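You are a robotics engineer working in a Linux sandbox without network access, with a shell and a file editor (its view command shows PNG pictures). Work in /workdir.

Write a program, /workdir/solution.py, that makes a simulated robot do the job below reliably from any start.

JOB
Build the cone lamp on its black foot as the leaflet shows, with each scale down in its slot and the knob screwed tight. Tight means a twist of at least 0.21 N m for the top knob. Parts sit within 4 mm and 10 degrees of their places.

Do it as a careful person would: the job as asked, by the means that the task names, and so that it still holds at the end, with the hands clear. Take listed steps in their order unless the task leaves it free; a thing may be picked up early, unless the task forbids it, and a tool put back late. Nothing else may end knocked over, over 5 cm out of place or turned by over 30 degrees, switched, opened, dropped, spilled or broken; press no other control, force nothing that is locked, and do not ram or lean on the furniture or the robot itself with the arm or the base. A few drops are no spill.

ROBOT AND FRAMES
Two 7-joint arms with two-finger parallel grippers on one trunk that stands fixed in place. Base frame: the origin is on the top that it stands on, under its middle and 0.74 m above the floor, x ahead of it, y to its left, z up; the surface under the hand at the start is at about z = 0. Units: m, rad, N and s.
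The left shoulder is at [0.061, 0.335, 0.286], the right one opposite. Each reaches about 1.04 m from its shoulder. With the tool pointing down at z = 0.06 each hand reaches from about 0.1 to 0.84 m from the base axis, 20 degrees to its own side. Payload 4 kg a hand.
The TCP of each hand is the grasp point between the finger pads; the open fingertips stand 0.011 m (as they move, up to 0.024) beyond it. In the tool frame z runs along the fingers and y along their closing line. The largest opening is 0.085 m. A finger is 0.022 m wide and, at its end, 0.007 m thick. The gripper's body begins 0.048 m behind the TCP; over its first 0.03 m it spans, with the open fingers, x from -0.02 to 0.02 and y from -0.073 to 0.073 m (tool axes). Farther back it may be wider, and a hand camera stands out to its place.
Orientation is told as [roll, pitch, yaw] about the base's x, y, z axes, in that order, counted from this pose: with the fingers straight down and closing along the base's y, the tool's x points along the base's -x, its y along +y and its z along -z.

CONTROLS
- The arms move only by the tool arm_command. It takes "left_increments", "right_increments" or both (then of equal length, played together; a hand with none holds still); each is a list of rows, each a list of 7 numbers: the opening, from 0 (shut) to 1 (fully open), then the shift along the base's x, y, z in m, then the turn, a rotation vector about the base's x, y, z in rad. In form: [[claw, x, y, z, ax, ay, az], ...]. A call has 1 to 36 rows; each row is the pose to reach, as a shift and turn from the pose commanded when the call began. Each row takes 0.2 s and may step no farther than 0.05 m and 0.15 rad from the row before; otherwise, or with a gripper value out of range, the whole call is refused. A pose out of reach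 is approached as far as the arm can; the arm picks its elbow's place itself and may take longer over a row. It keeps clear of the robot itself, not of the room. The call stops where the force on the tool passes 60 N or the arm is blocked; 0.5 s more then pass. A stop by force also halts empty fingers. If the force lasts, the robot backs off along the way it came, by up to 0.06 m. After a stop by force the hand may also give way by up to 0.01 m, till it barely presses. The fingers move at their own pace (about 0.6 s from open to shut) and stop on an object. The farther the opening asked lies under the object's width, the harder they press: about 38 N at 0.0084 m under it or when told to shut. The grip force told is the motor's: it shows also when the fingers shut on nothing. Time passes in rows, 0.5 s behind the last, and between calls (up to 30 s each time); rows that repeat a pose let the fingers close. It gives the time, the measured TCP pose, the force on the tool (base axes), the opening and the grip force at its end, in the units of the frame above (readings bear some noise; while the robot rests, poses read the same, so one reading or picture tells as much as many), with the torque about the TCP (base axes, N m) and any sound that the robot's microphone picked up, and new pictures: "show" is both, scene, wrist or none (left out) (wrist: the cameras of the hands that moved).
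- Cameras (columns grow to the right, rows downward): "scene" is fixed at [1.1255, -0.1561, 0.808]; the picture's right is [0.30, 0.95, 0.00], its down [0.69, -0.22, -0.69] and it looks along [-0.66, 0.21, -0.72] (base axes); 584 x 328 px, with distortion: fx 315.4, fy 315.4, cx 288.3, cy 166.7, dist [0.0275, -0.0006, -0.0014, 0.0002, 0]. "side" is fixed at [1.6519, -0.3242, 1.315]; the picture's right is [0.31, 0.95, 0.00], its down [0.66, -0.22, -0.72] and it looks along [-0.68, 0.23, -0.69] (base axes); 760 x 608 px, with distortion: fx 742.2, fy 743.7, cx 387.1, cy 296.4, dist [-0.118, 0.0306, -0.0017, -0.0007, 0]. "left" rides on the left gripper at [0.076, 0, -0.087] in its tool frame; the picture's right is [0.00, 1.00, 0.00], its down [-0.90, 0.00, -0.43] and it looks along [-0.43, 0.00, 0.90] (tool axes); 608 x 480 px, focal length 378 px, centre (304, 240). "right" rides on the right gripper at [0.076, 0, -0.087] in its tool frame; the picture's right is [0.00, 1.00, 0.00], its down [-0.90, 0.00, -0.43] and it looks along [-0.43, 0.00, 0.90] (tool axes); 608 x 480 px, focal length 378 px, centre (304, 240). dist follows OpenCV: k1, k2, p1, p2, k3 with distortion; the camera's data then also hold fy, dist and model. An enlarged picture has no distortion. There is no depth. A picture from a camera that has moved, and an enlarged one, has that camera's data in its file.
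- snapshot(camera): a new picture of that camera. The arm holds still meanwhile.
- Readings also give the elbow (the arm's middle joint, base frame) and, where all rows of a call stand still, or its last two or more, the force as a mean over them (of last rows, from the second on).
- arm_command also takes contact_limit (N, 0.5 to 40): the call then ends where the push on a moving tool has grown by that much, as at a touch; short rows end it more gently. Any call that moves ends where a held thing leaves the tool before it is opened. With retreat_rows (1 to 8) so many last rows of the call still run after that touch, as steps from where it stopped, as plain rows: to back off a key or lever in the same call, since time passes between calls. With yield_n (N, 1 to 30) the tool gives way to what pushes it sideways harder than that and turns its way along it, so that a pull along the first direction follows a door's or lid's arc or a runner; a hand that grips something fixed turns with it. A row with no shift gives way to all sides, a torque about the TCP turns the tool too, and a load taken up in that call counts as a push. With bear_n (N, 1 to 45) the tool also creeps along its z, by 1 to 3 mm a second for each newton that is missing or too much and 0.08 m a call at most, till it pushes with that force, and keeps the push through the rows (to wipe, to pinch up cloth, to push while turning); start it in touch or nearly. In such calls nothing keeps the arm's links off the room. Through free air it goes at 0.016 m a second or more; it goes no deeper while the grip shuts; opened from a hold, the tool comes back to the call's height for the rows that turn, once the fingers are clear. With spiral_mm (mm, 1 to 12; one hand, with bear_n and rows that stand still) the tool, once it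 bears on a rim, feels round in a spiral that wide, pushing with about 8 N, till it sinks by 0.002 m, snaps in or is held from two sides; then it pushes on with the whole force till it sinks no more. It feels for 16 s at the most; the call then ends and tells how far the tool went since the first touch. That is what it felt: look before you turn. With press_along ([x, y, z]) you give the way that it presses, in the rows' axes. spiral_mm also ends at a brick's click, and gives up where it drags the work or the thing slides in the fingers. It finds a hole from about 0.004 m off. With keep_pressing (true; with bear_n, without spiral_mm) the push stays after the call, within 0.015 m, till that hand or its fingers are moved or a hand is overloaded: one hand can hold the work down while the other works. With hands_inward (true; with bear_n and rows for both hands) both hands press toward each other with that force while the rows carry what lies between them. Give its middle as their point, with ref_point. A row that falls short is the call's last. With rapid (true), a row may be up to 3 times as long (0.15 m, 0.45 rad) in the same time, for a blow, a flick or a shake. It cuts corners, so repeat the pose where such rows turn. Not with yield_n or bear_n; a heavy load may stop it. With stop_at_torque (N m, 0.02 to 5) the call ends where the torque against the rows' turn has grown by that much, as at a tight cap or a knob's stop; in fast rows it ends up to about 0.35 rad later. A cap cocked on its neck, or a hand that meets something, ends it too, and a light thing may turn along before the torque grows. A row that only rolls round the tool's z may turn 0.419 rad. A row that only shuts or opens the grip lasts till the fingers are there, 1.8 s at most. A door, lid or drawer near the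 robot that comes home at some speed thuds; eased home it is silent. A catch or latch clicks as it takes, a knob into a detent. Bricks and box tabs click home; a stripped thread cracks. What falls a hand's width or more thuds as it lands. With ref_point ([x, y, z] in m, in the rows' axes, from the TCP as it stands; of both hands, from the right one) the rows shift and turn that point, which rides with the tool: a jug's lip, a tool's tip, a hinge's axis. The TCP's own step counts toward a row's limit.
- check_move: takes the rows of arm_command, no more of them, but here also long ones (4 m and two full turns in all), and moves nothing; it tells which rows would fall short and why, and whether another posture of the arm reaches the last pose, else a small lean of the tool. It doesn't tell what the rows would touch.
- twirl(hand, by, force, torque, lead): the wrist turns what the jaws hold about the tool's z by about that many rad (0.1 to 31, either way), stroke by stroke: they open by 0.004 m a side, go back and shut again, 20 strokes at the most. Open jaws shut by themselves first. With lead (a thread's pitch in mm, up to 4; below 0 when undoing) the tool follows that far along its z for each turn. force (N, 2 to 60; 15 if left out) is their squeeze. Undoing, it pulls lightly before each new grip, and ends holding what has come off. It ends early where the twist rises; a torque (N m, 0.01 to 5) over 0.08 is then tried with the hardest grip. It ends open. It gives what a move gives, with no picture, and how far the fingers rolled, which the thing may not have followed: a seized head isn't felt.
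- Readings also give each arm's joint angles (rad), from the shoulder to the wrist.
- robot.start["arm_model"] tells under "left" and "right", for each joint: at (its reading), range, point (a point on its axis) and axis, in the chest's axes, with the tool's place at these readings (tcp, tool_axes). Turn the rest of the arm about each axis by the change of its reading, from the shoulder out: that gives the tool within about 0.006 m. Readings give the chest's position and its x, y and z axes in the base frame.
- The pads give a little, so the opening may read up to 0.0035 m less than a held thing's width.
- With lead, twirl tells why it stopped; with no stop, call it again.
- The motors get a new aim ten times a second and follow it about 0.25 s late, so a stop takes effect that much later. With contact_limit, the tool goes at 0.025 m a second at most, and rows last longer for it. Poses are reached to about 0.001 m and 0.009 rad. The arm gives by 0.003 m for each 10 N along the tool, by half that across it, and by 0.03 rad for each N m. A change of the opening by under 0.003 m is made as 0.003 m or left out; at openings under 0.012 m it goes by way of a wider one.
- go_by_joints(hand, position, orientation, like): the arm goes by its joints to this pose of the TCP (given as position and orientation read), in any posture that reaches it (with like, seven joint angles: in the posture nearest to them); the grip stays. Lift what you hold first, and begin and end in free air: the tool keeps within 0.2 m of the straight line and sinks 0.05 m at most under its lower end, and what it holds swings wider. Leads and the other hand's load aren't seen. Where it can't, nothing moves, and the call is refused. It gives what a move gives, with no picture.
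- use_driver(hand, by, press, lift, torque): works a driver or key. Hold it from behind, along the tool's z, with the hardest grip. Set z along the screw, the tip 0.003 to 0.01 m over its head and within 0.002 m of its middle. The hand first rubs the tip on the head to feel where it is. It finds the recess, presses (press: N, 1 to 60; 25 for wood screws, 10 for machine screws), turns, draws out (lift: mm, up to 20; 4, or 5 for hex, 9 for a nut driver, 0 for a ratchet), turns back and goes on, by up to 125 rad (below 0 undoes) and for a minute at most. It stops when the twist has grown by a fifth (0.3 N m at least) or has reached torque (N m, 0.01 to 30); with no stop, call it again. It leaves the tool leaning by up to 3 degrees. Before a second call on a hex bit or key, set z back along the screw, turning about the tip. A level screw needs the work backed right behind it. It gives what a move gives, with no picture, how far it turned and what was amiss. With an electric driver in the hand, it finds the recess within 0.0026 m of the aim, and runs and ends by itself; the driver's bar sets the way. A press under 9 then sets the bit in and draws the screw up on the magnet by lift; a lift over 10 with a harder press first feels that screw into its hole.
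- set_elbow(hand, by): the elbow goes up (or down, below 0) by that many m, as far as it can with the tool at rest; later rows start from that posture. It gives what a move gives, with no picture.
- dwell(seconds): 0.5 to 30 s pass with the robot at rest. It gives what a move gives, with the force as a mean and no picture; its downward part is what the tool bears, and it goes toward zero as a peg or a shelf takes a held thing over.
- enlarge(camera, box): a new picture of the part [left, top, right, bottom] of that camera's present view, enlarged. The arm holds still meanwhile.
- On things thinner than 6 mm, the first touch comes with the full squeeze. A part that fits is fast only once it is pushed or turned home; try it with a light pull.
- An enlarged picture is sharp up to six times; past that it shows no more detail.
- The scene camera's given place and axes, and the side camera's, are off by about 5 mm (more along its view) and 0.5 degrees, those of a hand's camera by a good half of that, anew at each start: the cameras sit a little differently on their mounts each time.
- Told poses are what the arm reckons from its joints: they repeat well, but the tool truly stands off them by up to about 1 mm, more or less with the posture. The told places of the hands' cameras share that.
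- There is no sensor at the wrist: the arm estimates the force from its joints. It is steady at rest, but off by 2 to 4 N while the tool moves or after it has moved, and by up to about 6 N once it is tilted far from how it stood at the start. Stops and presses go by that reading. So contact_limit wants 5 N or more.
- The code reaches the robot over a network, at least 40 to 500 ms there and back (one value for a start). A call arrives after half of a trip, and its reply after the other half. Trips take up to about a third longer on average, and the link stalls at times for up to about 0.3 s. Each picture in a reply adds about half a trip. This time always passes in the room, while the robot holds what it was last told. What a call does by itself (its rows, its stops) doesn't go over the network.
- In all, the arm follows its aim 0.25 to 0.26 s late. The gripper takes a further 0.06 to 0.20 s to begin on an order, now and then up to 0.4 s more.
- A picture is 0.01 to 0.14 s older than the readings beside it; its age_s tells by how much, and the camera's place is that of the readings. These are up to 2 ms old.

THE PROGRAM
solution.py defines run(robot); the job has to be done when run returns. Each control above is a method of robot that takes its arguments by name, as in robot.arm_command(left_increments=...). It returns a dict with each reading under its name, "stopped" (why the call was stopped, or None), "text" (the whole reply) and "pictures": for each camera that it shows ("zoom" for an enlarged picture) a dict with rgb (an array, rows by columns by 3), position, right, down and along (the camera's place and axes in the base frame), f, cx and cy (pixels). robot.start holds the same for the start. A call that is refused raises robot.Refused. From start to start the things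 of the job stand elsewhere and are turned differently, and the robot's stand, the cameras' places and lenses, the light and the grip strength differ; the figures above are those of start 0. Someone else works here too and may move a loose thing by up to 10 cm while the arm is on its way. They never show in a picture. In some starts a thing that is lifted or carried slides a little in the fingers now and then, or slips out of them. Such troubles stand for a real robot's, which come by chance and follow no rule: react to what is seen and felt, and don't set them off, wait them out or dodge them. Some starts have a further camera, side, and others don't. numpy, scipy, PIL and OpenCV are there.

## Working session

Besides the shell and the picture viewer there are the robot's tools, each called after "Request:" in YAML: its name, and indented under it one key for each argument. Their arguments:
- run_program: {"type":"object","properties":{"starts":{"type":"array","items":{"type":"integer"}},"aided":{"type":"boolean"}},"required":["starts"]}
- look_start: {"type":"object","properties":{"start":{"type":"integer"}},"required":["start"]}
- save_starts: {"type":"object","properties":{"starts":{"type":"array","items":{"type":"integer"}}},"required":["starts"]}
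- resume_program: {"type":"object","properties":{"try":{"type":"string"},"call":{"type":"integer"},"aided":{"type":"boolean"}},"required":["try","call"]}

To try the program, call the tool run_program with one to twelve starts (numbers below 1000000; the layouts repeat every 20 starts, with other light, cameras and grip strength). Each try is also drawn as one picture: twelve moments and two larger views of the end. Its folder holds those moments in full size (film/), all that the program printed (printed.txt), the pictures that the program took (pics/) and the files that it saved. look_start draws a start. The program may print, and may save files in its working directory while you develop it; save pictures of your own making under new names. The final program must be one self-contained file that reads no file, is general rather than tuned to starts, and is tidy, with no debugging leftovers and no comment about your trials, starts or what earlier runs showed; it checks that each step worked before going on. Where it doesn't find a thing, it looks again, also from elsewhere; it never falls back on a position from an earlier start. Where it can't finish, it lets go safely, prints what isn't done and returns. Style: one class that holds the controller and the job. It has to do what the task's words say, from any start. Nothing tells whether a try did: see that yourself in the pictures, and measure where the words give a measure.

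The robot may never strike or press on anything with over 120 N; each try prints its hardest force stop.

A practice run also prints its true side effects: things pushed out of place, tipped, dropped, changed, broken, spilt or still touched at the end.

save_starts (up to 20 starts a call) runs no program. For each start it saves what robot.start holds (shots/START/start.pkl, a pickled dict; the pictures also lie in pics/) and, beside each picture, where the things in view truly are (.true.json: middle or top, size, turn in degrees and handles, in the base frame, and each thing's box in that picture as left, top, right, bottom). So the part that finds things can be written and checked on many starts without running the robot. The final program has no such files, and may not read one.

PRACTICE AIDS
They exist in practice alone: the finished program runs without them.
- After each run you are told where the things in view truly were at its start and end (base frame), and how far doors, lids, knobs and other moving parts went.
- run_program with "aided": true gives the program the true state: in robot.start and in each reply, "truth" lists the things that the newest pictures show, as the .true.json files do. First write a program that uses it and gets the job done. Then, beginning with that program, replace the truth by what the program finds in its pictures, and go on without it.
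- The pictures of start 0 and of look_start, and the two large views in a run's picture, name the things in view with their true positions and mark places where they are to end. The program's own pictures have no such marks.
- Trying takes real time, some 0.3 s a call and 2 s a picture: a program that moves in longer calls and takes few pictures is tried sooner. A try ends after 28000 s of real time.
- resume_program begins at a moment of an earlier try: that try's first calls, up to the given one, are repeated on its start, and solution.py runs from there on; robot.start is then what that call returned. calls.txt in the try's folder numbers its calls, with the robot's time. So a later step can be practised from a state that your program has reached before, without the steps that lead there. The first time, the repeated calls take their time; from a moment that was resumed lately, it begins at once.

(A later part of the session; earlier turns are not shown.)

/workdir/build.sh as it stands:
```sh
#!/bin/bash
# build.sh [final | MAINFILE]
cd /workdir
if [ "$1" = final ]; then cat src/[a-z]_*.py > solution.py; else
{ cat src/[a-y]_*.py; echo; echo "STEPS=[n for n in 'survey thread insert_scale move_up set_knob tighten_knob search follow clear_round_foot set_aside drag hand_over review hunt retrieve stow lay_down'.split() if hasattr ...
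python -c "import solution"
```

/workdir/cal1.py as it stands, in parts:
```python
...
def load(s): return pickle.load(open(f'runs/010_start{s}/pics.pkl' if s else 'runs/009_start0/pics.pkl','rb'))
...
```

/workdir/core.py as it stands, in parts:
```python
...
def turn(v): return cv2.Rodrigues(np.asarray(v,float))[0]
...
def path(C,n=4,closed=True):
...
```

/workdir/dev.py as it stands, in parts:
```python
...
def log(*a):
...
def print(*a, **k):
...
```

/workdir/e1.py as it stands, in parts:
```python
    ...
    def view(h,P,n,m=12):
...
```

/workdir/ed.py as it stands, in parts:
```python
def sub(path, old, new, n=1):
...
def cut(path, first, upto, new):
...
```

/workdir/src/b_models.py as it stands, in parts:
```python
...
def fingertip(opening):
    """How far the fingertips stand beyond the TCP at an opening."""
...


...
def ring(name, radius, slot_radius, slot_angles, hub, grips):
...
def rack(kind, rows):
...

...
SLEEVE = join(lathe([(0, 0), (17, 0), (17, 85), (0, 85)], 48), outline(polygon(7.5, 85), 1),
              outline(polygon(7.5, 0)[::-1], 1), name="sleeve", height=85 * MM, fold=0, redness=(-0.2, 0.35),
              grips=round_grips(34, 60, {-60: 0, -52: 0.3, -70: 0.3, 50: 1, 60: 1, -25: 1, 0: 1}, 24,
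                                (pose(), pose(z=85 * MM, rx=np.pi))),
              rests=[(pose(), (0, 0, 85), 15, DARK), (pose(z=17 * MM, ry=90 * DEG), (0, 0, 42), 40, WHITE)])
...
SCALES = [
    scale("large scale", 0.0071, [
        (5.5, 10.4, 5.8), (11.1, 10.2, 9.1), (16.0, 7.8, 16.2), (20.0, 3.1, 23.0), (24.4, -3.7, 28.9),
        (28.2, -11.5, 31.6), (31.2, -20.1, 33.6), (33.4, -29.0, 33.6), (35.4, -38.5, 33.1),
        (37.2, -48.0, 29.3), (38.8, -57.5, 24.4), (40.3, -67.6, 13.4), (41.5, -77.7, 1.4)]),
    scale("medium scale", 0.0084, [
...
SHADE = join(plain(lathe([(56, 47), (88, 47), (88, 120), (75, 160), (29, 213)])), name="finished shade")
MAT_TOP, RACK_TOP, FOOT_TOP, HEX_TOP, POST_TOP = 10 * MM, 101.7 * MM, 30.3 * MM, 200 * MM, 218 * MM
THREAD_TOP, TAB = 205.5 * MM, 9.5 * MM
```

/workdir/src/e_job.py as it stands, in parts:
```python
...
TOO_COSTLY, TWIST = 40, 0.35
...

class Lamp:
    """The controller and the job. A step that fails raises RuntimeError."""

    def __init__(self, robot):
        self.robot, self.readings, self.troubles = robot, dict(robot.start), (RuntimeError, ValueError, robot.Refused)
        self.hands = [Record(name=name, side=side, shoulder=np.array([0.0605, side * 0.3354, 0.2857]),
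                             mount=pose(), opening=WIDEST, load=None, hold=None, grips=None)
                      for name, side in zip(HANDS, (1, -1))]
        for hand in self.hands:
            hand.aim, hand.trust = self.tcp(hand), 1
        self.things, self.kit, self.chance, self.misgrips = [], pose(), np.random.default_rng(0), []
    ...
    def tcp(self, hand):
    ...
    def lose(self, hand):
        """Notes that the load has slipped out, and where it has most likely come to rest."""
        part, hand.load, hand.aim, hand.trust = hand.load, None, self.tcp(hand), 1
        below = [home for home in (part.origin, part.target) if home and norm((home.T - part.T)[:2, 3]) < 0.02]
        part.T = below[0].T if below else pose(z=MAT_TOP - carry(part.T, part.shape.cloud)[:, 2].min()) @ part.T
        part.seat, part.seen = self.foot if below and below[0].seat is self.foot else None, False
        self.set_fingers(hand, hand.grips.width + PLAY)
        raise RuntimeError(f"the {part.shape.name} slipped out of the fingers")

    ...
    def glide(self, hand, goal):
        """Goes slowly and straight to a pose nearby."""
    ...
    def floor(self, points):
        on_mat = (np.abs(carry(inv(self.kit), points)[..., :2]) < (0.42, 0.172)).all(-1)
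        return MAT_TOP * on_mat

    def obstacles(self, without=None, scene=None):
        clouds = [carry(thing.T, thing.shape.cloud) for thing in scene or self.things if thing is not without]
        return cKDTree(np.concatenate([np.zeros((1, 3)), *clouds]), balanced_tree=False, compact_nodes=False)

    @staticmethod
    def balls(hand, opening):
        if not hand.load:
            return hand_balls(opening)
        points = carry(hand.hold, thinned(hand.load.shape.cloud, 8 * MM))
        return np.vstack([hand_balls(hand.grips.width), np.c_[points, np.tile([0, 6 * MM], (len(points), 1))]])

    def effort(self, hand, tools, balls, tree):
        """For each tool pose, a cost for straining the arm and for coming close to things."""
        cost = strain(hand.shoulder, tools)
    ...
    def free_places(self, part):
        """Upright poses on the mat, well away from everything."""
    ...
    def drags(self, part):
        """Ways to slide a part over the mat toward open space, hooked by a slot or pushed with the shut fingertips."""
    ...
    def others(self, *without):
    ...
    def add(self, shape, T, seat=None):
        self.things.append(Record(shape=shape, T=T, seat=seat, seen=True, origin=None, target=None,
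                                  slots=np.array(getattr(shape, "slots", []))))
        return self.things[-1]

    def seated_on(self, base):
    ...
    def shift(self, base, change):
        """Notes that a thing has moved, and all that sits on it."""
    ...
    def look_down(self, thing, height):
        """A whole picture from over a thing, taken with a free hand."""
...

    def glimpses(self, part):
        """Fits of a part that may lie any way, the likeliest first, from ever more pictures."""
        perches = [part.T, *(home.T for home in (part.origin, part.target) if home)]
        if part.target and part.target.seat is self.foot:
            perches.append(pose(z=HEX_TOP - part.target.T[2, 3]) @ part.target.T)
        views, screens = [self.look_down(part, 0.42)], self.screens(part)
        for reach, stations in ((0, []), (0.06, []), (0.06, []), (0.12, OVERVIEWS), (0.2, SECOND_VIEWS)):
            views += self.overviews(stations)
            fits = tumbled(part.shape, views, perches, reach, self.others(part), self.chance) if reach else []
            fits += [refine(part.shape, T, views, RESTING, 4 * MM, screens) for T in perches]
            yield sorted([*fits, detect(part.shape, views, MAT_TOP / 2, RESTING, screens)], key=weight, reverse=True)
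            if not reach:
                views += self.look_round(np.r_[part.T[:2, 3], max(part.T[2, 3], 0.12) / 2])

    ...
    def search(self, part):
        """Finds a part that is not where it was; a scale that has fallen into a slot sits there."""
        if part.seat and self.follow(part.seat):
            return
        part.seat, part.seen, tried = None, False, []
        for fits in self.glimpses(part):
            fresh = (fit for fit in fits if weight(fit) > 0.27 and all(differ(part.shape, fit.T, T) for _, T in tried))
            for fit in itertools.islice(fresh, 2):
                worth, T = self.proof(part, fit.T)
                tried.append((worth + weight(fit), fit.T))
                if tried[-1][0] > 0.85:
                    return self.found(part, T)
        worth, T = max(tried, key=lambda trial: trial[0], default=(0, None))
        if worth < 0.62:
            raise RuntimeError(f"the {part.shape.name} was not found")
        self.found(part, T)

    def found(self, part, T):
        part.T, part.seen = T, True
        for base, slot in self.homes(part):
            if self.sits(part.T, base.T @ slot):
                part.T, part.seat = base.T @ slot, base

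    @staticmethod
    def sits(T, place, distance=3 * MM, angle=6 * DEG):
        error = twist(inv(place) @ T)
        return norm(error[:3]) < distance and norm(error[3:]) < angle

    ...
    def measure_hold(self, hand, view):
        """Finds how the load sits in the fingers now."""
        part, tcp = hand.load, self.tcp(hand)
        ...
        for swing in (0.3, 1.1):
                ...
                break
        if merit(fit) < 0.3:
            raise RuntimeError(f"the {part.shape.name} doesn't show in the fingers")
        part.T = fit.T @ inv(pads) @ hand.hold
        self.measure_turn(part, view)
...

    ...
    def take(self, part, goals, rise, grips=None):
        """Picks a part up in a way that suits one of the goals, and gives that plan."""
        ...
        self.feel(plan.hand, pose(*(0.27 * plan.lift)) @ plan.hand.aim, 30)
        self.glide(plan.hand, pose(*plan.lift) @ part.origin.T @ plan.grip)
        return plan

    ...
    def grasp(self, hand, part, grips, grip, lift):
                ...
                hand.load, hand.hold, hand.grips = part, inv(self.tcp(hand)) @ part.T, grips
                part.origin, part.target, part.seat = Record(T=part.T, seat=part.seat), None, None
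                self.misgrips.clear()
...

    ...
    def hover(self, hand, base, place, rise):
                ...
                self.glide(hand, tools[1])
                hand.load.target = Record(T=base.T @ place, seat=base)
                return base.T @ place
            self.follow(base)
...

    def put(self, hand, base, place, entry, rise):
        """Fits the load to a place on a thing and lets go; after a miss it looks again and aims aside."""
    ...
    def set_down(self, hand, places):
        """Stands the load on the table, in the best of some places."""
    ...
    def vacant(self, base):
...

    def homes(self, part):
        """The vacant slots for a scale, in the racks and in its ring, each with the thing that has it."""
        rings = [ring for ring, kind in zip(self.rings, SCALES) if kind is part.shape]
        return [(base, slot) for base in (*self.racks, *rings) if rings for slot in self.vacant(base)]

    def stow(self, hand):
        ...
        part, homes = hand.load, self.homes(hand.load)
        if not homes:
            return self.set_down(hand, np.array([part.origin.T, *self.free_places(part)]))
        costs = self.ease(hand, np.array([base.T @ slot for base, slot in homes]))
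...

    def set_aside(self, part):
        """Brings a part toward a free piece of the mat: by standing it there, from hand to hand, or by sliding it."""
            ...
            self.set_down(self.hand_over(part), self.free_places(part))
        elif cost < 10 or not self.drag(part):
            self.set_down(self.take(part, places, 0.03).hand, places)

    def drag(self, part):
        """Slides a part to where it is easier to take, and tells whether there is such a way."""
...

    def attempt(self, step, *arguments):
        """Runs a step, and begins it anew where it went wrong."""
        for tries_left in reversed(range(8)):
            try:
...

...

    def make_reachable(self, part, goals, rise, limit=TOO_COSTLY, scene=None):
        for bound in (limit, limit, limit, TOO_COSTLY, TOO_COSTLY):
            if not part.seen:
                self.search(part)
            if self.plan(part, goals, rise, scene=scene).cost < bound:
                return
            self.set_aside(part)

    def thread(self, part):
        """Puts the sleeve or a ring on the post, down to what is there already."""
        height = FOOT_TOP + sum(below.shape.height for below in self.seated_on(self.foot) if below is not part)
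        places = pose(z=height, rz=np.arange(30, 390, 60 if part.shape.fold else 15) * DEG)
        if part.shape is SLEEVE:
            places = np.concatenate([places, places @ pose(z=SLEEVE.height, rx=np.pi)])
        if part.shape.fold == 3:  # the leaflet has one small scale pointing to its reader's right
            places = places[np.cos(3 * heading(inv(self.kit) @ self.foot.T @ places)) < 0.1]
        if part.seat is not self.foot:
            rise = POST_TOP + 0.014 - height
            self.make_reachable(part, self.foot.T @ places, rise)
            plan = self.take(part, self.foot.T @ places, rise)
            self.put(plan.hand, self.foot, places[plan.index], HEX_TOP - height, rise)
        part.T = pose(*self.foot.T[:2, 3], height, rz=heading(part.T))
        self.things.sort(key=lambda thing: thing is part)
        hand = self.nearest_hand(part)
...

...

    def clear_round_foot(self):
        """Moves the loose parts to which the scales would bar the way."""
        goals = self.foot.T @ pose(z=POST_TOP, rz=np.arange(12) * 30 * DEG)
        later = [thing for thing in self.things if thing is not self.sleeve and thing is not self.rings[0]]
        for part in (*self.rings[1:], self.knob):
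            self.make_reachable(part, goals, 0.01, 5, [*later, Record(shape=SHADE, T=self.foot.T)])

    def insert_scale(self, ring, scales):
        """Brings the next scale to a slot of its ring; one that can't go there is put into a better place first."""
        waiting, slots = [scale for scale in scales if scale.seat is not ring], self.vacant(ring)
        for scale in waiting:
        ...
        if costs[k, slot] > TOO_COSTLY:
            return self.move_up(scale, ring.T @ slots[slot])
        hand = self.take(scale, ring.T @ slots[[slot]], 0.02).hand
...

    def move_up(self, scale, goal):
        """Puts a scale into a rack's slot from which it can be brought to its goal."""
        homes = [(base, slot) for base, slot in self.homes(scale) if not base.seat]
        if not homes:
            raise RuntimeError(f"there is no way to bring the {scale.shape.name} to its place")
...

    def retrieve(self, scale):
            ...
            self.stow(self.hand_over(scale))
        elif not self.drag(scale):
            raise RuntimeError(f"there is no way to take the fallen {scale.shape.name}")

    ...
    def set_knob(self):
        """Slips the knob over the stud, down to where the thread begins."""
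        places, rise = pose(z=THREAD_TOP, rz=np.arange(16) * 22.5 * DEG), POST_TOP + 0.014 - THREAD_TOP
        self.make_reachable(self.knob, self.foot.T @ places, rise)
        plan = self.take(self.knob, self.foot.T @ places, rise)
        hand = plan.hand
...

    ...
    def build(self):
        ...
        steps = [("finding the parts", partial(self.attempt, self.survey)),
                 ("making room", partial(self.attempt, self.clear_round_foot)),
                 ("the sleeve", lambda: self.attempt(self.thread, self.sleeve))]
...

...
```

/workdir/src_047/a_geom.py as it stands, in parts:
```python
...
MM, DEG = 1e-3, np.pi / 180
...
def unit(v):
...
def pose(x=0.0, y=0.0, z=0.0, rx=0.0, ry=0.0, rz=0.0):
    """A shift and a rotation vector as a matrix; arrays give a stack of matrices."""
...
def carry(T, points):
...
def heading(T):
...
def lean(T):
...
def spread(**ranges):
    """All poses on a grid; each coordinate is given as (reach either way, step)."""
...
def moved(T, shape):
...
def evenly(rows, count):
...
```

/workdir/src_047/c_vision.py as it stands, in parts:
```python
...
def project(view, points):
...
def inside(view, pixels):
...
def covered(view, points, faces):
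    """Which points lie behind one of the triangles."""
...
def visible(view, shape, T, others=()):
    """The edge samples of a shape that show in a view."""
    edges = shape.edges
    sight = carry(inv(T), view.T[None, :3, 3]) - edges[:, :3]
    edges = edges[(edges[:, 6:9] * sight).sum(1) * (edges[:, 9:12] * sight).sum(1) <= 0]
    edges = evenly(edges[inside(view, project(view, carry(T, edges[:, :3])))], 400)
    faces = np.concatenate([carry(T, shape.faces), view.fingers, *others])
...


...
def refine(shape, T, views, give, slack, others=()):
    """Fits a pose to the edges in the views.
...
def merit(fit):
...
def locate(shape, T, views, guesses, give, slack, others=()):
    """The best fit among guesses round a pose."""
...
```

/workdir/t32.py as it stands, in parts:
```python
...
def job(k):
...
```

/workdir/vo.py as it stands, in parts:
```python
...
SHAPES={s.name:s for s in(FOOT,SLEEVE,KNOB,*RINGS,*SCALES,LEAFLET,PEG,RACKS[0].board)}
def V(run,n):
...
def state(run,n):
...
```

View /workdir/v/a.png

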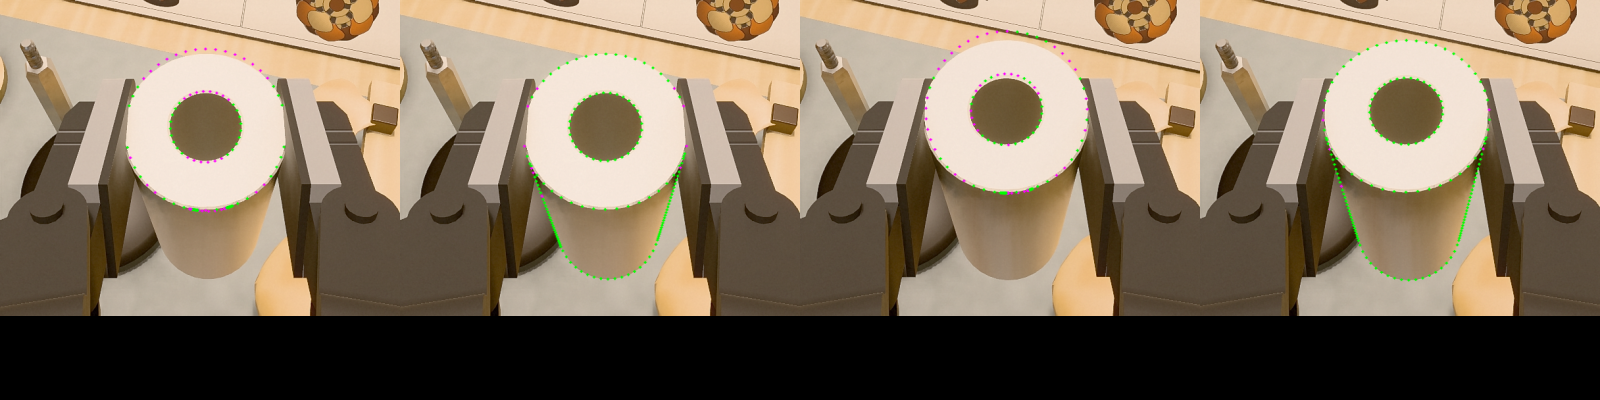

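```bash
cd /workdir && cat ed.py; sed -n 60,176p src/a_geom.py; ls runs | wc -l; nproc; du -sh runs
```

```text
def sub(path, old, new, n=1):
    s=open(path).read(); assert s.count(old)>=1, (path, old); assert n==0 or s.count(old)==n, (path, old, s.count(old)); open(path,'w').write(s.replace(old,new))
def cut(path, first, upto, new):
    s=open(path).read(); a=s.index(first); b=s.index(upto,a) if upto else len(s); open(path,'w').write(s[:a]+new+s[b:])
A,B,C,D,E='src/a_geom.py','src/b_models.py','src/c_vision.py','src/d_arm.py','src/e_job.py'
def lean(T):
    return np.arccos(np.clip(T[..., 2, 2], -1, 1))


def spread(**ranges):
    """All poses on a grid; each coordinate is given as (reach either way, step)."""
    axes = [np.arange(-round(reach / step), round(reach / step) + 1) * step for reach, step in ranges.values()]
    return pose(**{name: grid.ravel() for name, grid in zip(ranges, np.meshgrid(*axes))})


def any_way(chance, count):
    return pose(0, 0, 0, *Rotation.from_quat(chance.normal(size=(count, 4))).as_rotvec().T)


def tool(yaw=0.0, tilt=0.0):
    """Fingers down, the camera behind them as seen along yaw; a tilt points them along yaw."""
    return pose(rz=yaw) @ pose(ry=np.pi - tilt)


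# ---------------------------------------------------------------- shapes

def skin(grid, tone=0):
    """Edge samples, triangles and surface points of a sheet given as a grid of vertices in mm.

    An edge sample holds its point, its tangent, the normals of the faces beside it (zero where
    the edge is sharp, and so seen from all sides) and the tone: 1 if darker on its left, -1 if
    lighter, 0 if that depends on the light.
    """
    grid = np.asarray(grid, float) * MM
    a, b, c, d = grid[:-1, :-1], grid[:-1, 1:], grid[1:, 1:], grid[1:, :-1]
    normals = unit(np.cross(c - a, d - b))
    edges = []
    for G, N in ((grid, normals), (grid.swapaxes(0, 1), normals.swapaxes(0, 1))):
        closed = len(G) > 2 and np.allclose(G[0], G[-1])
        N = np.pad(N, ((1, 1), (0, 0), (0, 0)), "wrap" if closed else "constant")
        for i, j in np.ndindex(len(G) - closed, G.shape[1] - 1):
            step, sides = G[i, j + 1] - G[i, j], np.r_[N[i, j], N[i + 1, j]]
            bend = sides[:3] @ sides[3:]
            count = int(norm(step) / (3 * MM) + 0.9) * (bend < 0.9999)
            edges += [np.r_[G[i, j] + step * (k + 0.5) / count, unit(step), sides * (bend > 0.6), tone]
                      for k in range(count)]
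    faces = np.concatenate([np.stack(corners, 2).reshape(-1, 3, 3) for corners in ((a, b, c), (a, c, d))])
    faces = faces[norm(np.cross(faces[:, 1] - faces[:, 0], faces[:, 2] - faces[:, 0]), axis=1) > 1e-10]
    down, across = (np.linspace(0, G.shape[0] - 1, int(norm(np.diff(G, axis=0), axis=2).max() / (2.5 * MM) + 1)
                                * (G.shape[0] - 1) + 1) for G in (grid, grid.swapaxes(0, 1)))
    cloud = cv2.remap(grid.astype(np.float32), *np.meshgrid(across.astype(np.float32), down.astype(np.float32)),
                      cv2.INTER_LINEAR, borderMode=cv2.BORDER_REPLICATE).reshape(-1, 3)
    return Record(edges=np.array(edges).reshape(-1, 13), faces=faces, cloud=cloud)


def outline(corners, tone):
    """A flat mark such as the mouth of a hole, counter-clockwise as seen from outside."""
    corners = np.asarray(corners, float) * MM
    edges = []
    for a, b in zip(corners[:-1], corners[1:]):
        count = int(norm(b - a) / (2 * MM) + 0.9)
        edges += [np.r_[a + (b - a) * (k + 1) / (count + 1), unit(b - a), np.zeros(6), tone] for k in range(count)]
    return Record(edges=np.array(edges), faces=NO_FACES, cloud=np.zeros((0, 3)))


def polygon(radius, z, sides=32):
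    """Corners round the z axis; the radius is that of the flats, one of which faces x."""
    angles = (np.arange(sides + 1) + 0.5) * 2 * np.pi / sides
    corner = radius / np.cos(np.pi / sides) if sides < 12 else radius * (1 + 3.3 / sides ** 2)
    return np.c_[corner * np.cos(angles), corner * np.sin(angles), np.full(sides + 1, z)]


def lathe(profile, sides=32):
    return skin([polygon(radius, z, sides) for radius, z in profile])


def oblong(x, y, z):
    return np.array([[x[i], y[j], z] for i, j in ((0, 0), (1, 0), (1, 1), (0, 1), (0, 0))], float)


def block(x, y, z):
    mid_x, mid_y = [np.mean(x)] * 2, [np.mean(y)] * 2
    return skin([oblong(mid_x, mid_y, z[0]), oblong(x, y, z[0]), oblong(x, y, z[1]), oblong(mid_x, mid_y, z[1])])


def plain(shape):
    """A shape that is in the way but whose edges are not looked for."""
    return Record(edges=shape.edges[:0], faces=shape.faces, cloud=shape.cloud)


def moved(T, shape):
    turned = (shape.edges[:, 3:12].reshape(-1, 3) @ T[:3, :3].T).reshape(-1, 9)
    return Record(edges=np.c_[carry(T, shape.edges[:, :3]), turned, shape.edges[:, 12]],
                  faces=carry(T, shape.faces), cloud=carry(T, shape.cloud))


def differ(shape, A, B):
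    """Whether a shape takes up other room in one pose than in another."""
    return cKDTree(carry(A, shape.cloud)).query(carry(B, shape.cloud))[0].mean() > 2 * MM


def evenly(rows, count):
    return rows[np.linspace(0, len(rows) - 1, min(len(rows), count)).astype(int)]


def thinned(rows, cell):
    return rows[np.unique(np.round(rows[:, :3] / cell), axis=0, return_index=True)[1]]


def join(*pieces, **facts):
    edges, faces, cloud = (np.concatenate([getattr(piece, name) for piece in pieces])
                           for name in ("edges", "faces", "cloud"))
    return Record(edges=edges, faces=faces, cloud=thinned(cloud.astype(float), 2.5 * MM), **facts)


def leaf(stations, camber):
    """The vertices of a cupped leaf from its middle line; each station is (outward, up, half width)."""
    x, z, half = np.array(stations, float).T
    along = unit(np.gradient(np.c_[x, z], axis=0))
    y = half[:, None] * np.linspace(-1, 1, 7)
    drop = camber * y ** 2
    return np.stack([x[:, None] + along[:, 1:] * drop, y, z[:, None] - along[:, :1] * drop], -1)
136
2
11G	runs
```

```bash
cd /workdir && cp -r src src_050 && cat > t41.py <<'E'
from vo import *
import time
rng=np.random.default_rng(int(sys.argv[1]))
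files=sorted(glob.glob('runs/034_*/v*.pkl')+glob.glob('runs/050_*/v*.pkl')+glob.glob('runs/047_*/v*.pkl')+glob.glob('runs/036_*/v*.pkl'))
import collections
if not os.path.exists('holds.pkl'):
    H=collections.defaultdict(list)
    import re
    for lg in glob.glob('runs/0[345]*_start*/log.txt'):
        if int(lg[5:8]) not in (34,36,47,50): continue
        for m in re.finditer(r'refine held v(\d+) .* share ([0-9.]+) n',open(lg).read()):
            f=lg[:-7]+f'v{m[1]}.pkl'; d=pickle.load(open(f,'rb'))
            nm=[n for n,T in d['things'] if np.allclose(T,d['tcp']@d['hold'],atol=1e-6)]
            if nm: H[nm[0]].append((f,float(m[2])))
    pickle.dump(dict(H),open('holds.pkl','wb'))
H=pickle.load(open('holds.pkl','rb'))
_visible=visible
def visible2(view, shape, T, others=()):
    edges = shape.edges
    sight = unit(carry(inv(T), view.T[None, :3, 3]) - edges[:, :3])
    along, one, other = (edges[:, 3:12].reshape(-1, 3, 3) * sight[:, None]).sum(2).T
    edges = edges[(one * other <= 0) & (np.abs(along) < 0.993)]
    edges = evenly(edges[inside(view, project(view, carry(T, edges[:, :3])))], 400)
    faces = np.concatenate([carry(T, shape.faces), view.fingers, *others])
    return edges[~covered(view, carry(T, edges[:, :3]), faces)]
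def old(shape,T,view,screens):
    global visible; visible=_visible
    fit = refine(shape, T, [view], (0.0005, 0.0007, 0.0005, 0.01, 0.02, 0.01), 1.5 * MM, screens)
    sunk = pose(z=np.array([0, -8, -16]) * MM)[:, None] @ T
    for swing in (0.3, 1.1):
        guesses = (sunk @ spread(x=(6 * MM, MM), z=(6 * MM, 2 * MM), ry=(swing, 0.03))).reshape(-1, 4, 4)
        slid = locate(shape, T, [view], guesses, (0.003, 0.001, 0.003, 0.02, 0.1, 0.02), MM, screens)
        fit = slid if slid.share > fit.share + 0.12 else fit
        if merit(fit) > 0.35: break
    return fit
def new(shape,T,view,screens):
    global visible; visible=visible2
    kept = refine(shape, T, [view], (0.0005, 0.0007, 0.0005, 0.01, 0.02, 0.01), 1.5 * MM, screens)
    sunk, fits = pose(z=np.array([0, -8, -16]) * MM)[:, None] @ T @ spread(x=(6 * MM, MM), z=(6 * MM, 2 * MM), ry=(0.06, 0.03)), []
    fit = kept
    for swing in sorted(np.arange(-7,8)*0.15,key=abs):
        if abs(swing) > 0.35 and merit(fit) > 0.35: break
        slid = locate(shape, T@pose(ry=swing), [view], sunk.reshape(-1,4,4)@pose(ry=swing), (0.003, 0.001, 0.003, 0.02, 0.1, 0.02), MM, screens)
        if merit(slid) > max(merit(fit), merit(kept) + 0.1): fit = slid
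    return fit
for name,L in H.items():
    res=[]; tt=np.zeros(2)
    for i in rng.permutation(len(L))[:int(sys.argv[2])]:
        f,sh=L[i]
        if sh<.5: continue
        run,n=f.split('/')[1],int(f.split('/v')[1][:-4]); v=V(run,n); S=SHAPES[name]
        screens=[carry(t,SHAPES[nm].faces) for nm,t in v.things if not np.allclose(t,v.tcp@v.hold,atol=1e-6) and nm in SHAPES]
        pads=pose(z=fingertip(S.grips.width)-6*MM); T=v.tcp@pads; true=v.tcp@v.hold
        visible=_visible
        true=refine(moved(inv(pads)@v.hold,S), T, [v], (0.0005, 0.0007, 0.0005, 0.01, 0.02, 0.01), 1.5 * MM, screens).T@inv(pads)@v.hold
        row=[]
        for mode in range(3):
            sl=rng.uniform(0,.015)*(mode>0); sw=rng.uniform(-.3,.3)*(mode==2)
            hold=inv(v.tcp)@T@pose(ry=sw)@inv(T)@pose(z=sl)@true
            hold[1,3]=(inv(v.tcp)@true)[1,3]
            for k,F in enumerate((old,new)):
                t=time.time(); fit=F(moved(inv(pads)@hold,S),T,v,screens); tt[k]+=time.time()-t
                e=fit.T@inv(pads)@hold; row.append(norm((e-true)[:2,3])*1000 if merit(fit)>.3 else 99)
        res.append(row)
    res=np.array(res); print(f'{name:13s}',len(res),'>1mm',(res>1).sum(0),'>3mm',(res>3).sum(0),'median',np.median(res,0),'t',tt/len(res)/3,flush=True)
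E
python t41.py 0 1 >/dev/null; (python t41.py 1 20 > o1.txt &  python t41.py 2 20 > o2.txt; wait); cat o1.txt o2.txt
```

```text
sleeve        20 >1mm [ 0  0 16  0  9  0] >3mm [ 0  0 15  0  9  0] median [ 0.    0.   26.82  0.01  0.04  0.01] t [0.23 0.74]
large ring    19 >1mm [0 0 0 0 0 0] >3mm [0 0 0 0 0 0] median [0.   0.   0.01 0.01 0.   0.  ] t [0.26 0.88]
large scale   19 >1mm [0 0 0 0 0 0] >3mm [0 0 0 0 0 0] median [0.08 0.08 0.14 0.15 0.13 0.13] t [0.18 0.56]
medium ring   19 >1mm [0 0 0 0 0 0] >3mm [0 0 0 0 0 0] median [0. 0. 0. 0. 0. 0.] t [0.24 0.78]
medium scale  19 >1mm [0 0 0 0 0 0] >3mm [0 0 0 0 0 0] median [0.12 0.12 0.32 0.33 0.3  0.3 ] t [0.18 0.61]
small ring    18 >1mm [0 0 0 0 0 0] >3mm [0 0 0 0 0 0] median [0.02 0.02 0.03 0.04 0.03 0.03] t [0.21 0.69]
small scale   19 >1mm [0 0 0 0 0 0] >3mm [0 0 0 0 0 0] median [0.04 0.04 0.17 0.26 0.12 0.2 ] t [0.27 0.84]
knob          20 >1mm [0 0 0 0 6 1] >3mm [0 0 0 0 5 0] median [0.05 0.05 0.07 0.07 0.2  0.06] t [0.14 0.42]
sleeve        20 >1mm [ 0  0 12  0 14  0] >3mm [ 0  0 12  0 13  0] median [ 0.    0.   26.03  0.01 25.37  0.01] t [0.2  0.67]
large ring    20 >1mm [0 0 0 0 0 0] >3mm [0 0 0 0 0 0] median [0. 0. 0. 0. 0. 0.] t [0.23 0.8 ]
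large scale   19 >1mm [0 0 0 0 0 0] >3mm [0 0 0 0 0 0] median [0.09 0.09 0.16 0.16 0.16 0.15] t [0.21 0.66]
medium ring   20 >1mm [0 0 0 0 0 0] >3mm [0 0 0 0 0 0] median [0. 0. 0. 0. 0. 0.] t [0.22 0.74]
medium scale  20 >1mm [0 0 0 0 0 0] >3mm [0 0 0 0 0 0] median [0.09 0.09 0.21 0.25 0.19 0.18] t [0.21 0.65]
small ring    17 >1mm [0 0 0 0 0 0] >3mm [0 0 0 0 0 0] median [0.02 0.02 0.05 0.05 0.04 0.05] t [0.21 0.72]
small scale   20 >1mm [0 0 0 0 0 0] >3mm [0 0 0 0 0 0] median [0.06 0.06 0.16 0.26 0.22 0.26] t [0.27 0.93]
knob          19 >1mm [0 0 1 0 2 1] >3mm [0 0 1 0 1 0] median [0.03 0.03 0.06 0.04 0.05 0.04] t [0.12 0.4 ]
numpy/_core/fromnumeric.py:3860: RuntimeWarning: Mean of empty slice.
  return _methods._mean(a, axis=axis, dtype=dtype,
numpy/_core/_methods.py:144: RuntimeWarning: invalid value encountered in scalar divide
  ret = ret.dtype.type(ret / rcount)
/workdir/t41.py:65: RuntimeWarning: invalid value encountered in divide
  res=np.array(res); print(f'{name:13s}',len(res),'>1mm',(res>1).sum(0),'>3mm',(res>3).sum(0),'median',np.median(res,0),'t',tt/len(res)/3,flush=True)
```

```bash
cd /workdir && cat > e50.py <<'E'
from ed import *
sub(C,'''    """The edge samples of a shape that show in a view."""
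    edges = shape.edges
    sight = carry(inv(T), view.T[None, :3, 3]) - edges[:, :3]
    edges = edges[(edges[:, 6:9] * sight).sum(1) * (edges[:, 9:12] * sight).sum(1) <= 0]
''','''    """The edge samples of a shape that show in a view, and not end on."""
    sight = unit(carry(inv(T), view.T[None, :3, 3]) - shape.edges[:, :3])
    along, one_side, other_side = (shape.edges[:, 3:12].reshape(-1, 3, 3) * sight[:, None]).sum(2).T
    edges = shape.edges[(one_side * other_side <= 0) & (np.abs(along) < 0.993)]
''')
cut(E,'''        fit = refine(shape, T, [view], (0.0005, 0.0007''','''        if merit(fit) < 0.3:
            raise RuntimeError(f"the {part.shape.name} doesn't show in the fingers")
        part.T = fit.T @''','''        fit = kept = refine(shape, T, [view], (0.0005, 0.0007, 0.0005, 0.01, 0.02, 0.01), 1.5 * MM, screens)
        sunk = np.concatenate([pose(z=z * MM) @ T @ spread(x=(6 * MM, MM), z=(6 * MM, 2 * MM), ry=(0.06, 0.03))
                               for z in (0, -8, -16)])
        for swing in sorted(np.arange(-7, 8) * 0.15, key=abs):
            if abs(swing) < 0.35 or merit(fit) < 0.35:
                slid = locate(shape, T @ pose(ry=swing), [view], sunk @ pose(ry=swing),
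                              (0.003, 0.001, 0.003, 0.02, 0.1, 0.02), MM, screens)
                fit = slid if merit(slid) > max(merit(fit), merit(kept) + 0.1) else fit
''')
# perches
sub(E,'''        below = [home for home in (part.origin, part.target) if home and norm((home.T - part.T)[:2, 3]) < 0.02]
        part.T = below[0].T if below else pose(z=MAT_TOP - carry(part.T, part.shape.cloud)[:, 2].min()) @ part.T
        part.seat, part.seen = self.foot if below and below[0].seat is self.foot else None, False
''','''        below = [T for T in self.perches(part) if norm((T - part.T)[:2, 3]) < 0.02]
        part.T = below[0] if below else pose(z=MAT_TOP - carry(part.T, part.shape.cloud)[:, 2].min()) @ part.T
        part.seen = False
''')
sub(E,'''        self.things.append(Record(shape=shape, T=T, seat=seat, seen=True, origin=None, target=None,
                                  slots=np.array(getattr(shape, "slots", []))))
''','''        slots = np.array(getattr(shape, "slots", []))
        self.things.append(Record(shape=shape, T=T, seat=seat, seen=True, origin=T, slots=slots))
''')
sub(E,'''    def glimpses(self, part):
        """Fits of a part that may lie any way, the likeliest first, from ever more pictures."""
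        perches = [part.T, *(home.T for home in (part.origin, part.target) if home)]
        if part.target and part.target.seat is self.foot:
            perches.append(pose(z=HEX_TOP - part.target.T[2, 3]) @ part.target.T)
        views, screens = [self.look_down(part, 0.42)], self.screens(part)
''','''    def perches(self, part):
        """Where a falling part may be caught: where it came from, in a home nearby, or on the tip of the post."""
        homes = sorted((base.T @ place for base, place in self.homes(part)), key=lambda T: norm((T - part.T)[:2, 3]))
        if is_scale(part):
            return [part.origin, *homes[:2]]
        return [part.origin, homes[0], pose(z=HEX_TOP - carry(homes[0], part.shape.cloud)[:, 2].min()) @ homes[0]]

    def glimpses(self, part):
        """Fits of a part that may lie any way, the likeliest first, from ever more pictures."""
        views, screens, perches = [self.look_down(part, 0.42)], self.screens(part), [part.T, *self.perches(part)]
''')
sub(E,'''"""Finds a part that is not where it was; a scale that has fallen into a slot sits there."""''','''"""Finds a part that is not where it was; one that has fallen into a home sits there."""''')
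sub(E,'''        self.glide(plan.hand, pose(*plan.lift) @ part.origin.T @ plan.grip)''','''        self.glide(plan.hand, pose(*plan.lift) @ part.origin @ plan.grip)''')
sub(E,'''                part.origin, part.target, part.seat = Record(T=part.T, seat=part.seat), None, None''','''                part.origin, part.seat = part.T, None''')
sub(E,'''                hand.load.target = Record(T=base.T @ place, seat=base)
''','')
sub(E,'''        """The vacant slots for a scale, in the racks and in its ring, each with the thing that has it."""
        rings = [ring for ring, kind in zip(self.rings, SCALES) if kind is part.shape]
        return [(base, slot) for base in (*self.racks, *rings) if rings for slot in self.vacant(base)]
''','''        """The vacant places for a part, each with the thing that has it; a scale may also go into any rack."""
        if not is_scale(part):
            return [(self.foot, place) for place in self.places(part)]
        rings = [ring for ring, kind in zip(self.rings, SCALES) if kind is part.shape and ring.seat]
        return [(base, slot) for base in (*self.racks, *rings) for slot in self.vacant(base)]

    def places(self, part):
        """The poses on the foot in which a part rests on what is there already, or the knob on its thread."""
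        if part is self.knob:
            return pose(z=THREAD_TOP, rz=np.arange(32) * 11.25 * DEG)
        height = FOOT_TOP + sum(below.shape.height for below in self.seated_on(self.foot) if below is not part)
        if part is self.sleeve:
            places = pose(z=height, rz=np.arange(32) * 11.25 * DEG)
            return np.concatenate([places, places @ pose(z=SLEEVE.height, rx=np.pi)])
        places = pose(z=height, rz=np.arange(30, 390, 60) * DEG)
        if part.shape.fold == 3:  # the leaflet has one small scale pointing to its reader's right
            return places[np.cos(3 * heading(inv(self.kit) @ self.foot.T @ places)) < 0.1]
        return places
''')
sub(E,'''        if not homes:
            return self.set_down(hand, np.array([part.origin.T, *self.free_places(part)]))''','''        if not is_scale(part):
            return self.set_down(hand, np.array([part.origin, *self.free_places(part)]))''')
cut(E,'''    def make_reachable(''','''        self.things.sort(key=lambda thing: thing is part)''','''    def make_reachable(self, part, goals, rise, limit=TOO_COSTLY, scene=None):
        """Finds a loose part if it is lost, and moves it or what is in its way until it can be brought to a goal."""
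        for bound in (limit, limit, limit, TOO_COSTLY, TOO_COSTLY):
            if not part.seen:
                self.search(part)
            if part.seat or self.plan(part, goals, rise, scene=scene).cost < bound:
                return
            self.set_aside(part)

    def thread(self, part):
        """Puts the sleeve or a ring on the post, down to what is there already."""
        places = self.places(part)
        height = places[0, 2, 3]
        rise = POST_TOP + 0.014 - height
        self.make_reachable(part, self.foot.T @ places, rise)
        if not part.seat:
            plan = self.take(part, self.foot.T @ places, rise)
            self.put(plan.hand, self.foot, places[plan.index], HEX_TOP - height, rise)
        part.T = pose(*self.foot.T[:2, 3], height, rz=heading(part.T))
''')
sub(E,'''        places, rise = pose(z=THREAD_TOP, rz=np.arange(16) * 22.5 * DEG), POST_TOP + 0.014 - THREAD_TOP
        self.make_reachable(self.knob, self.foot.T @ places, rise)
''','''        places, rise = self.places(self.knob), POST_TOP + 0.014 - THREAD_TOP
        self.make_reachable(self.knob, self.foot.T @ places, rise)
        if self.knob.seat:
            return
''')
sub(E,'''

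class Lamp:''','''

def is_scale(part):
    return any(part.shape is kind for kind in SCALES)


class Lamp:''')
# uncover
sub(E,'''        elif cost < 10 or not self.drag(part):
            self.set_down(self.take(part, places, 0.03).hand, places)
''','''        elif cost < 10 or not (self.drag(part) or cost > TOO_COSTLY and self.uncover(part)):
            self.set_down(self.take(part, places, 0.03).hand, places)

    def uncover(self, part):
        """Moves the scale that hangs nearest to a part to a rack's slot far off, and tells whether that can be done."""
        def distance(T):
            return norm((T @ pose(x=0.03) - part.T)[:2, 3])

        racked = (scale for rack in self.racks for scale in self.seated_on(rack) if distance(scale.T) < 0.13)
        for scale in sorted(racked, key=lambda scale: distance(scale.T)):
            homes = [(rack, slot) for rack in self.racks for slot in self.vacant(rack) if distance(rack.T @ slot) > 0.15]
            if homes:
                self.move_up(scale, homes, scale.T)
                return True
        return False
''')
sub(E,'''            return self.move_up(scale, ring.T @ slots[slot])''','''            return self.move_up(scale, [home for home in self.homes(scale) if home[0] is not ring], ring.T @ slots[slot])''')
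sub(E,'''    def move_up(self, scale, goal):
        """Puts a scale into a rack's slot from which it can be brought to its goal."""
        homes = [(base, slot) for base, slot in self.homes(scale) if not base.seat]
''','''    def move_up(self, scale, homes, goal):
        """Puts a scale into that one of some homes from which it is best brought to a goal."""
''')
sub(E,'''        elif not self.drag(scale):''','''        elif not (self.drag(scale) or self.uncover(scale)):''')
cut(E,'''    def clear_round_foot''','''    def insert_scale''','''    def clear_round_foot(self):
        """Moves the loose parts to which the shade would bar the way; one that can't be moved yet waits its turn."""
        goals = self.foot.T @ pose(z=POST_TOP, rz=np.arange(12) * 30 * DEG)
        for tier, part in enumerate((*self.rings[1:], self.knob), 1):
            later = self.others(self.sleeve, *self.rings[:tier], *itertools.chain(*self.scales[:tier]))
            with contextlib.suppress(*self.troubles):
                self.attempt(self.make_reachable, part, goals, 0.01, 5, [*later, Record(shape=SHADE, T=self.foot.T)],
                             tries=3)

''')
sub(E,'''    def attempt(self, step, *arguments):''','''    def attempt(self, step, *arguments, tries=8):''')
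sub(E,"reversed(range(8))","reversed(range(tries))")
sub(E,'''("making room", partial(self.attempt, self.clear_round_foot)),''','''("making room", self.clear_round_foot),''')
E
python e50.py && ./build.sh && awk 'length>120{print FILENAME": "FNR}' src/*.py; cat t32.py; grep -n "origin" src/e_job.py
```

```text
src/e_job.py: 731
src/e_job.py: 877
from vo import *
import re,time, multiprocessing as mp
runs={}
for f in sorted(glob.glob('runs/0[234]*/log.txt')):
    m=re.search(r'clear_round_foot  #(\d+)',open(f).read()); r=f.split('/')[1]
    if m and int(r[:3])>=32 and os.path.exists(f'runs/{r}/state{m[1]}.pkl'): runs[int(r.split('start')[1])%20]=(r,int(m[1]))
def job(k):
    d=state(*runs[k]); out=f'{k:2d} {runs[k][0]:13s}'
    goals=d.foot.T@pose(z=POST_TOP,rz=np.arange(12)*30*DEG)
    later=[t for t in d.things if t is not d.sleeve and t is not d.rings[0]]+[Record(shape=SHADE,T=d.foot.T)]
    for part in (*d.rings[1:],d.knob):
        c=d.plan(part,goals,.01,scene=later).cost; out+=f' | {part.shape.name[:5]} {c:.1f}'
        if c>5:
            c=d.plan(part,d.free_places(part),.03).cost; out+=f' aside {c:.1f}'
            if c>10:
                b=min(d.drags(part),key=lambda c:c.cost); out+=f' ms {bool(d.makeshift(part))} drag {b.cost:.1f} {b.hooked} {(b.way@d.kit[:3,:3]*1000).round()[:2]}'
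    out+=f' | sleeve {d.plan(d.sleeve,np.concatenate([goals,goals@pose(z=SLEEVE.height,rx=np.pi)]),.01).cost:.1f} large {d.plan(d.rings[0],goals,.01,scene=d.others(d.sleeve)).cost:.1f}'
    return out
if __name__=='__main__':
    with mp.Pool(os.cpu_count()) as p: print('\n'.join(p.map(job,sorted(runs),1)))
299:        self.things.append(Record(shape=shape, T=T, seat=seat, seen=True, origin=T, slots=slots))
443:            return [part.origin, *homes[:2]]
444:        return [part.origin, homes[0], pose(z=HEX_TOP - carry(homes[0], part.shape.cloud)[:, 2].min()) @ homes[0]]
555:        self.glide(plan.hand, pose(*plan.lift) @ part.origin @ plan.grip)
582:                part.origin, part.seat = part.T, None
709:            return self.set_down(hand, np.array([part.origin, *self.free_places(part)]))
791:        grips, origin = part.shape.passing_grips, part.origin
800:        giver.load, part.origin = None, origin
```

```bash
cd /workdir && cat > e51.py <<'E'
from ed import *
sub(E,'''        racked = (scale for rack in self.racks for scale in self.seated_on(rack) if distance(scale.T) < 0.13)
        for scale in sorted(racked, key=lambda scale: distance(scale.T)):
            homes = [(rack, slot) for rack in self.racks for slot in self.vacant(rack) if distance(rack.T @ slot) > 0.15]
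            if homes:
                self.move_up(scale, homes, scale.T)
                return True
        return False
''','''        near = [scale for rack in self.racks for scale in self.seated_on(rack) if distance(scale.T) < 0.13]
        homes = [(rack, slot) for rack, slot in self.vacancies(*self.racks) if distance(rack.T @ slot) > 0.15]
        if not (near and homes):
            return False
        scale = min(near, key=lambda scale: distance(scale.T))
        self.move_up(scale, homes, scale.T)
        return True
''')
sub(E,"[home for home in self.homes(scale) if home[0] is not ring]","self.vacancies(*self.racks)")
sub(E,'''        return [(base, slot) for base in (*self.racks, *rings) for slot in self.vacant(base)]
''','''        return self.vacancies(*self.racks, *rings)
''')
sub(E,'''    def homes(self, part):''','''    def vacancies(self, *bases):
        return [(base, slot) for base in bases for slot in self.vacant(base)]

    def homes(self, part):''')
cut(E,'''    def found(''','''    @staticmethod
    def sits''','''    def found(self, part, T):
        part.T, part.seen = T, True
        for base, place in self.homes(part):
            aside = pose(*np.clip((T - base.T @ place)[:2, 3], -0.012, 0.012) * (base is self.foot))
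            if self.sits(T, aside @ base.T @ place):
                self.shift(base, aside)
                part.T, part.seat = base.T @ place, base
                return

''')
E
python e51.py && ./build.sh && awk 'length>120{print FILENAME": "FNR}' src/*.py; python - <<'E'
from ed import *
sub('t32.py','''    later=[t for t in d.things if t is not d.sleeve and t is not d.rings[0]]+[Record(shape=SHADE,T=d.foot.T)]
    for part in (*d.rings[1:],d.knob):
''','''    for tier,part in enumerate((*d.rings[1:],d.knob),1):
        later=d.others(d.sleeve, *d.rings[:tier], *itertools.chain(*d.scales[:tier]))+[Record(shape=SHADE,T=d.foot.T)]
''')
sub('t32.py',"def job(k):","runs[20]=('050_start125',162)\ndef job(k):")
E
python t32.py
```

```text
 0 047_start120  | mediu 0.1 | small 0.0 | knob 81.1 aside 0.1 | sleeve 0.4 large 0.3
 1 034_start41   | mediu 0.1 | small 0.1 | knob 0.1 | sleeve 0.4 large 0.3
 2 047_start122  | mediu 0.1 | small 0.0 | knob 1.1 | sleeve 0.4 large 0.3
 3 034_start43   | mediu 0.1 | small 0.0 | knob 0.2 | sleeve 0.4 large 0.3
 4 047_start124  | mediu 0.1 | small 0.0 | knob 0.1 | sleeve 0.4 large 0.3
 5 034_start45   | mediu 0.1 | small 2.2 | knob 2.5 | sleeve 0.7 large 0.3
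 6 036_start66   | mediu 0.1 | small 1.2 | knob 0.0 | sleeve 0.7 large 0.3
 7 047_start127  | mediu 0.1 | small 1.2 | knob 0.4 | sleeve 0.5 large 0.3
 8 034_start48   | mediu 0.1 | small 0.0 | knob 0.1 | sleeve 0.4 large 0.3
 9 037_start69   | mediu 0.1 | small 0.8 | knob 68.1 aside 0.1 | sleeve 0.4 large 0.3
10 037_start70   | mediu 0.1 | small 0.0 | knob 1.2 | sleeve 0.4 large 0.3
11 047_start131  | mediu 0.1 | small 0.1 | knob 2.7 | sleeve 0.4 large 0.3
12 047_start132  | mediu 0.1 | small 0.4 | knob 0.4 | sleeve 0.4 large 0.3
13 047_start133  | mediu 0.1 | small 89.7 aside 5.8 | knob 1173.4 aside 1173.4 ms True drag 402.6 False [43. 42.] | sleeve 0.3 large 0.3
14 037_start74   | mediu 1.8 | small 0.0 | knob 1.1 | sleeve 0.4 large 0.3
16 034_start56   | mediu 0.1 | small 0.0 | knob 0.0 | sleeve 0.4 large 0.3
17 047_start137  | mediu 0.1 | small 94.5 aside 66.4 ms False drag 17.5 True [ 31. 116.] | knob 0.1 | sleeve 0.4 large 0.3
18 034_start58   | mediu 0.1 | small 2.3 | knob 2.2 | sleeve 0.4 large 0.3
19 040_start119  | mediu 0.1 | small 0.0 | knob 2.1 | sleeve 0.6 large 0.3
20 050_start125  | mediu 0.1 | small 2.2 | knob 59.4 aside 66.0 ms False drag 119.4 False [0. 0.] | sleeve 0.7 large 0.3
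```

```bash
cd /workdir && cat t27.py; cat > t42.py <<'E'
from vo import *
d=state('040_start113',612)
goals=d.foot.T@pose(z=POST_TOP,rz=np.arange(12)*30*DEG)
for x,y in ((-123,-34),(-110,-40),(-135,-40),(-150,-40),(-123,0),(-123,-80)):
    d.knob.T=d.kit@pose(x*MM,y*MM,.009)
    p=d.plan(d.knob,goals,.01); b=min(d.drags(d.knob),key=lambda c:c.cost)
    print(x,y,'take %.1f'%p.cost,p.hand.name,'lean %.0f'%(180-lean(d.knob.T@p.grip)/DEG),'drag %.1f'%b.cost,(b.way@d.kit[:3,:3]*1000).round(),'lean %.0f'%(180-lean(b.ends[0])/DEG))
E
python t42.py
```

```text
from vo import *
import time, multiprocessing as mp
which=sys.argv[1]
run,n={'knob':('040_start119',544),'ring':('040_start119',None),'sleeve':('040_start119',None),'medium':('040_start119',None)}[which]
import re
L=open('runs/040_start119/log.txt').read()
if n is None: n=int(re.search(r'thread '+{'ring':'small ring','sleeve':'sleeve','medium':'medium ring'}[which]+r' #(\d+)',L)[1])
def job(xy):
    d=state(run,n); part={'knob':d.knob,'ring':d.rings[2],'sleeve':d.sleeve,'medium':d.rings[1]}[which]
    rng=np.random.default_rng(abs(hash(xy))%10000)
    rest=part.shape.rests[rng.choice([0,1,2,2,2]) if which=='knob' else -1][0]
    T=pose(z=MAT_TOP,rz=rng.uniform(0,7))@rest; c=carry(T,part.shape.cloud).mean(0)
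    part.T=d.kit@pose(xy[0]-c[0],xy[1]-c[1])@T
    if d.obstacles(part).query(carry(part.T,part.shape.cloud))[0].min()<2*MM or norm((part.T-d.foot.T)[:2,3])<.05: return '#'
    goals=d.foot.T@pose(z=POST_TOP,rz=np.arange(12)*30*DEG)
    if which=='sleeve': goals=np.concatenate([goals,goals@pose(z=SLEEVE.height,rx=np.pi)])
    for k in range(4):
        if d.plan(part,goals,.01).cost<TOO_COSTLY or d.plan(part,d.free_places(part),.03).cost<TOO_COSTLY or d.makeshift(part): return '.123'[k]
        b=min(d.drags(part),key=lambda c:c.cost)
        if b.cost>TOO_COSTLY: return 'X' if k==0 else 'x'
        part.T=pose(*(b.way-.02*unit(b.way)*(not b.hooked)))@part.T
    return '4'
if __name__=='__main__':
    xs=np.arange(-.39,.40,.03); ys=np.arange(.15,-.16,-.03); t=time.time()
    with mp.Pool(os.cpu_count()) as p: r=p.map(job,[(x,y) for y in ys for x in xs],1)
    print(which,round(time.time()-t)); print('\n'.join(' '.join(r[i*len(xs):(i+1)*len(xs)]) for i in range(len(ys))))
-123 -34 take 59.6 right lean 20 drag 114.5 [0. 0. 0.] lean 45
-110 -40 take 63.7 right lean 20 drag 120.1 [0. 0. 0.] lean 45
-135 -40 take 3.1 right lean 0 drag 124.0 [0. 0. 0.] lean 45
-150 -40 take 77.4 left lean 55 drag 127.2 [0. 0. 0.] lean 62
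-123 0 take 6.8 left lean 70 drag 34.2 [ 16. -58.   0.] lean 62
-123 -80 take 4.5 right lean 0 drag 114.3 [0. 0. 0.] lean 0
```

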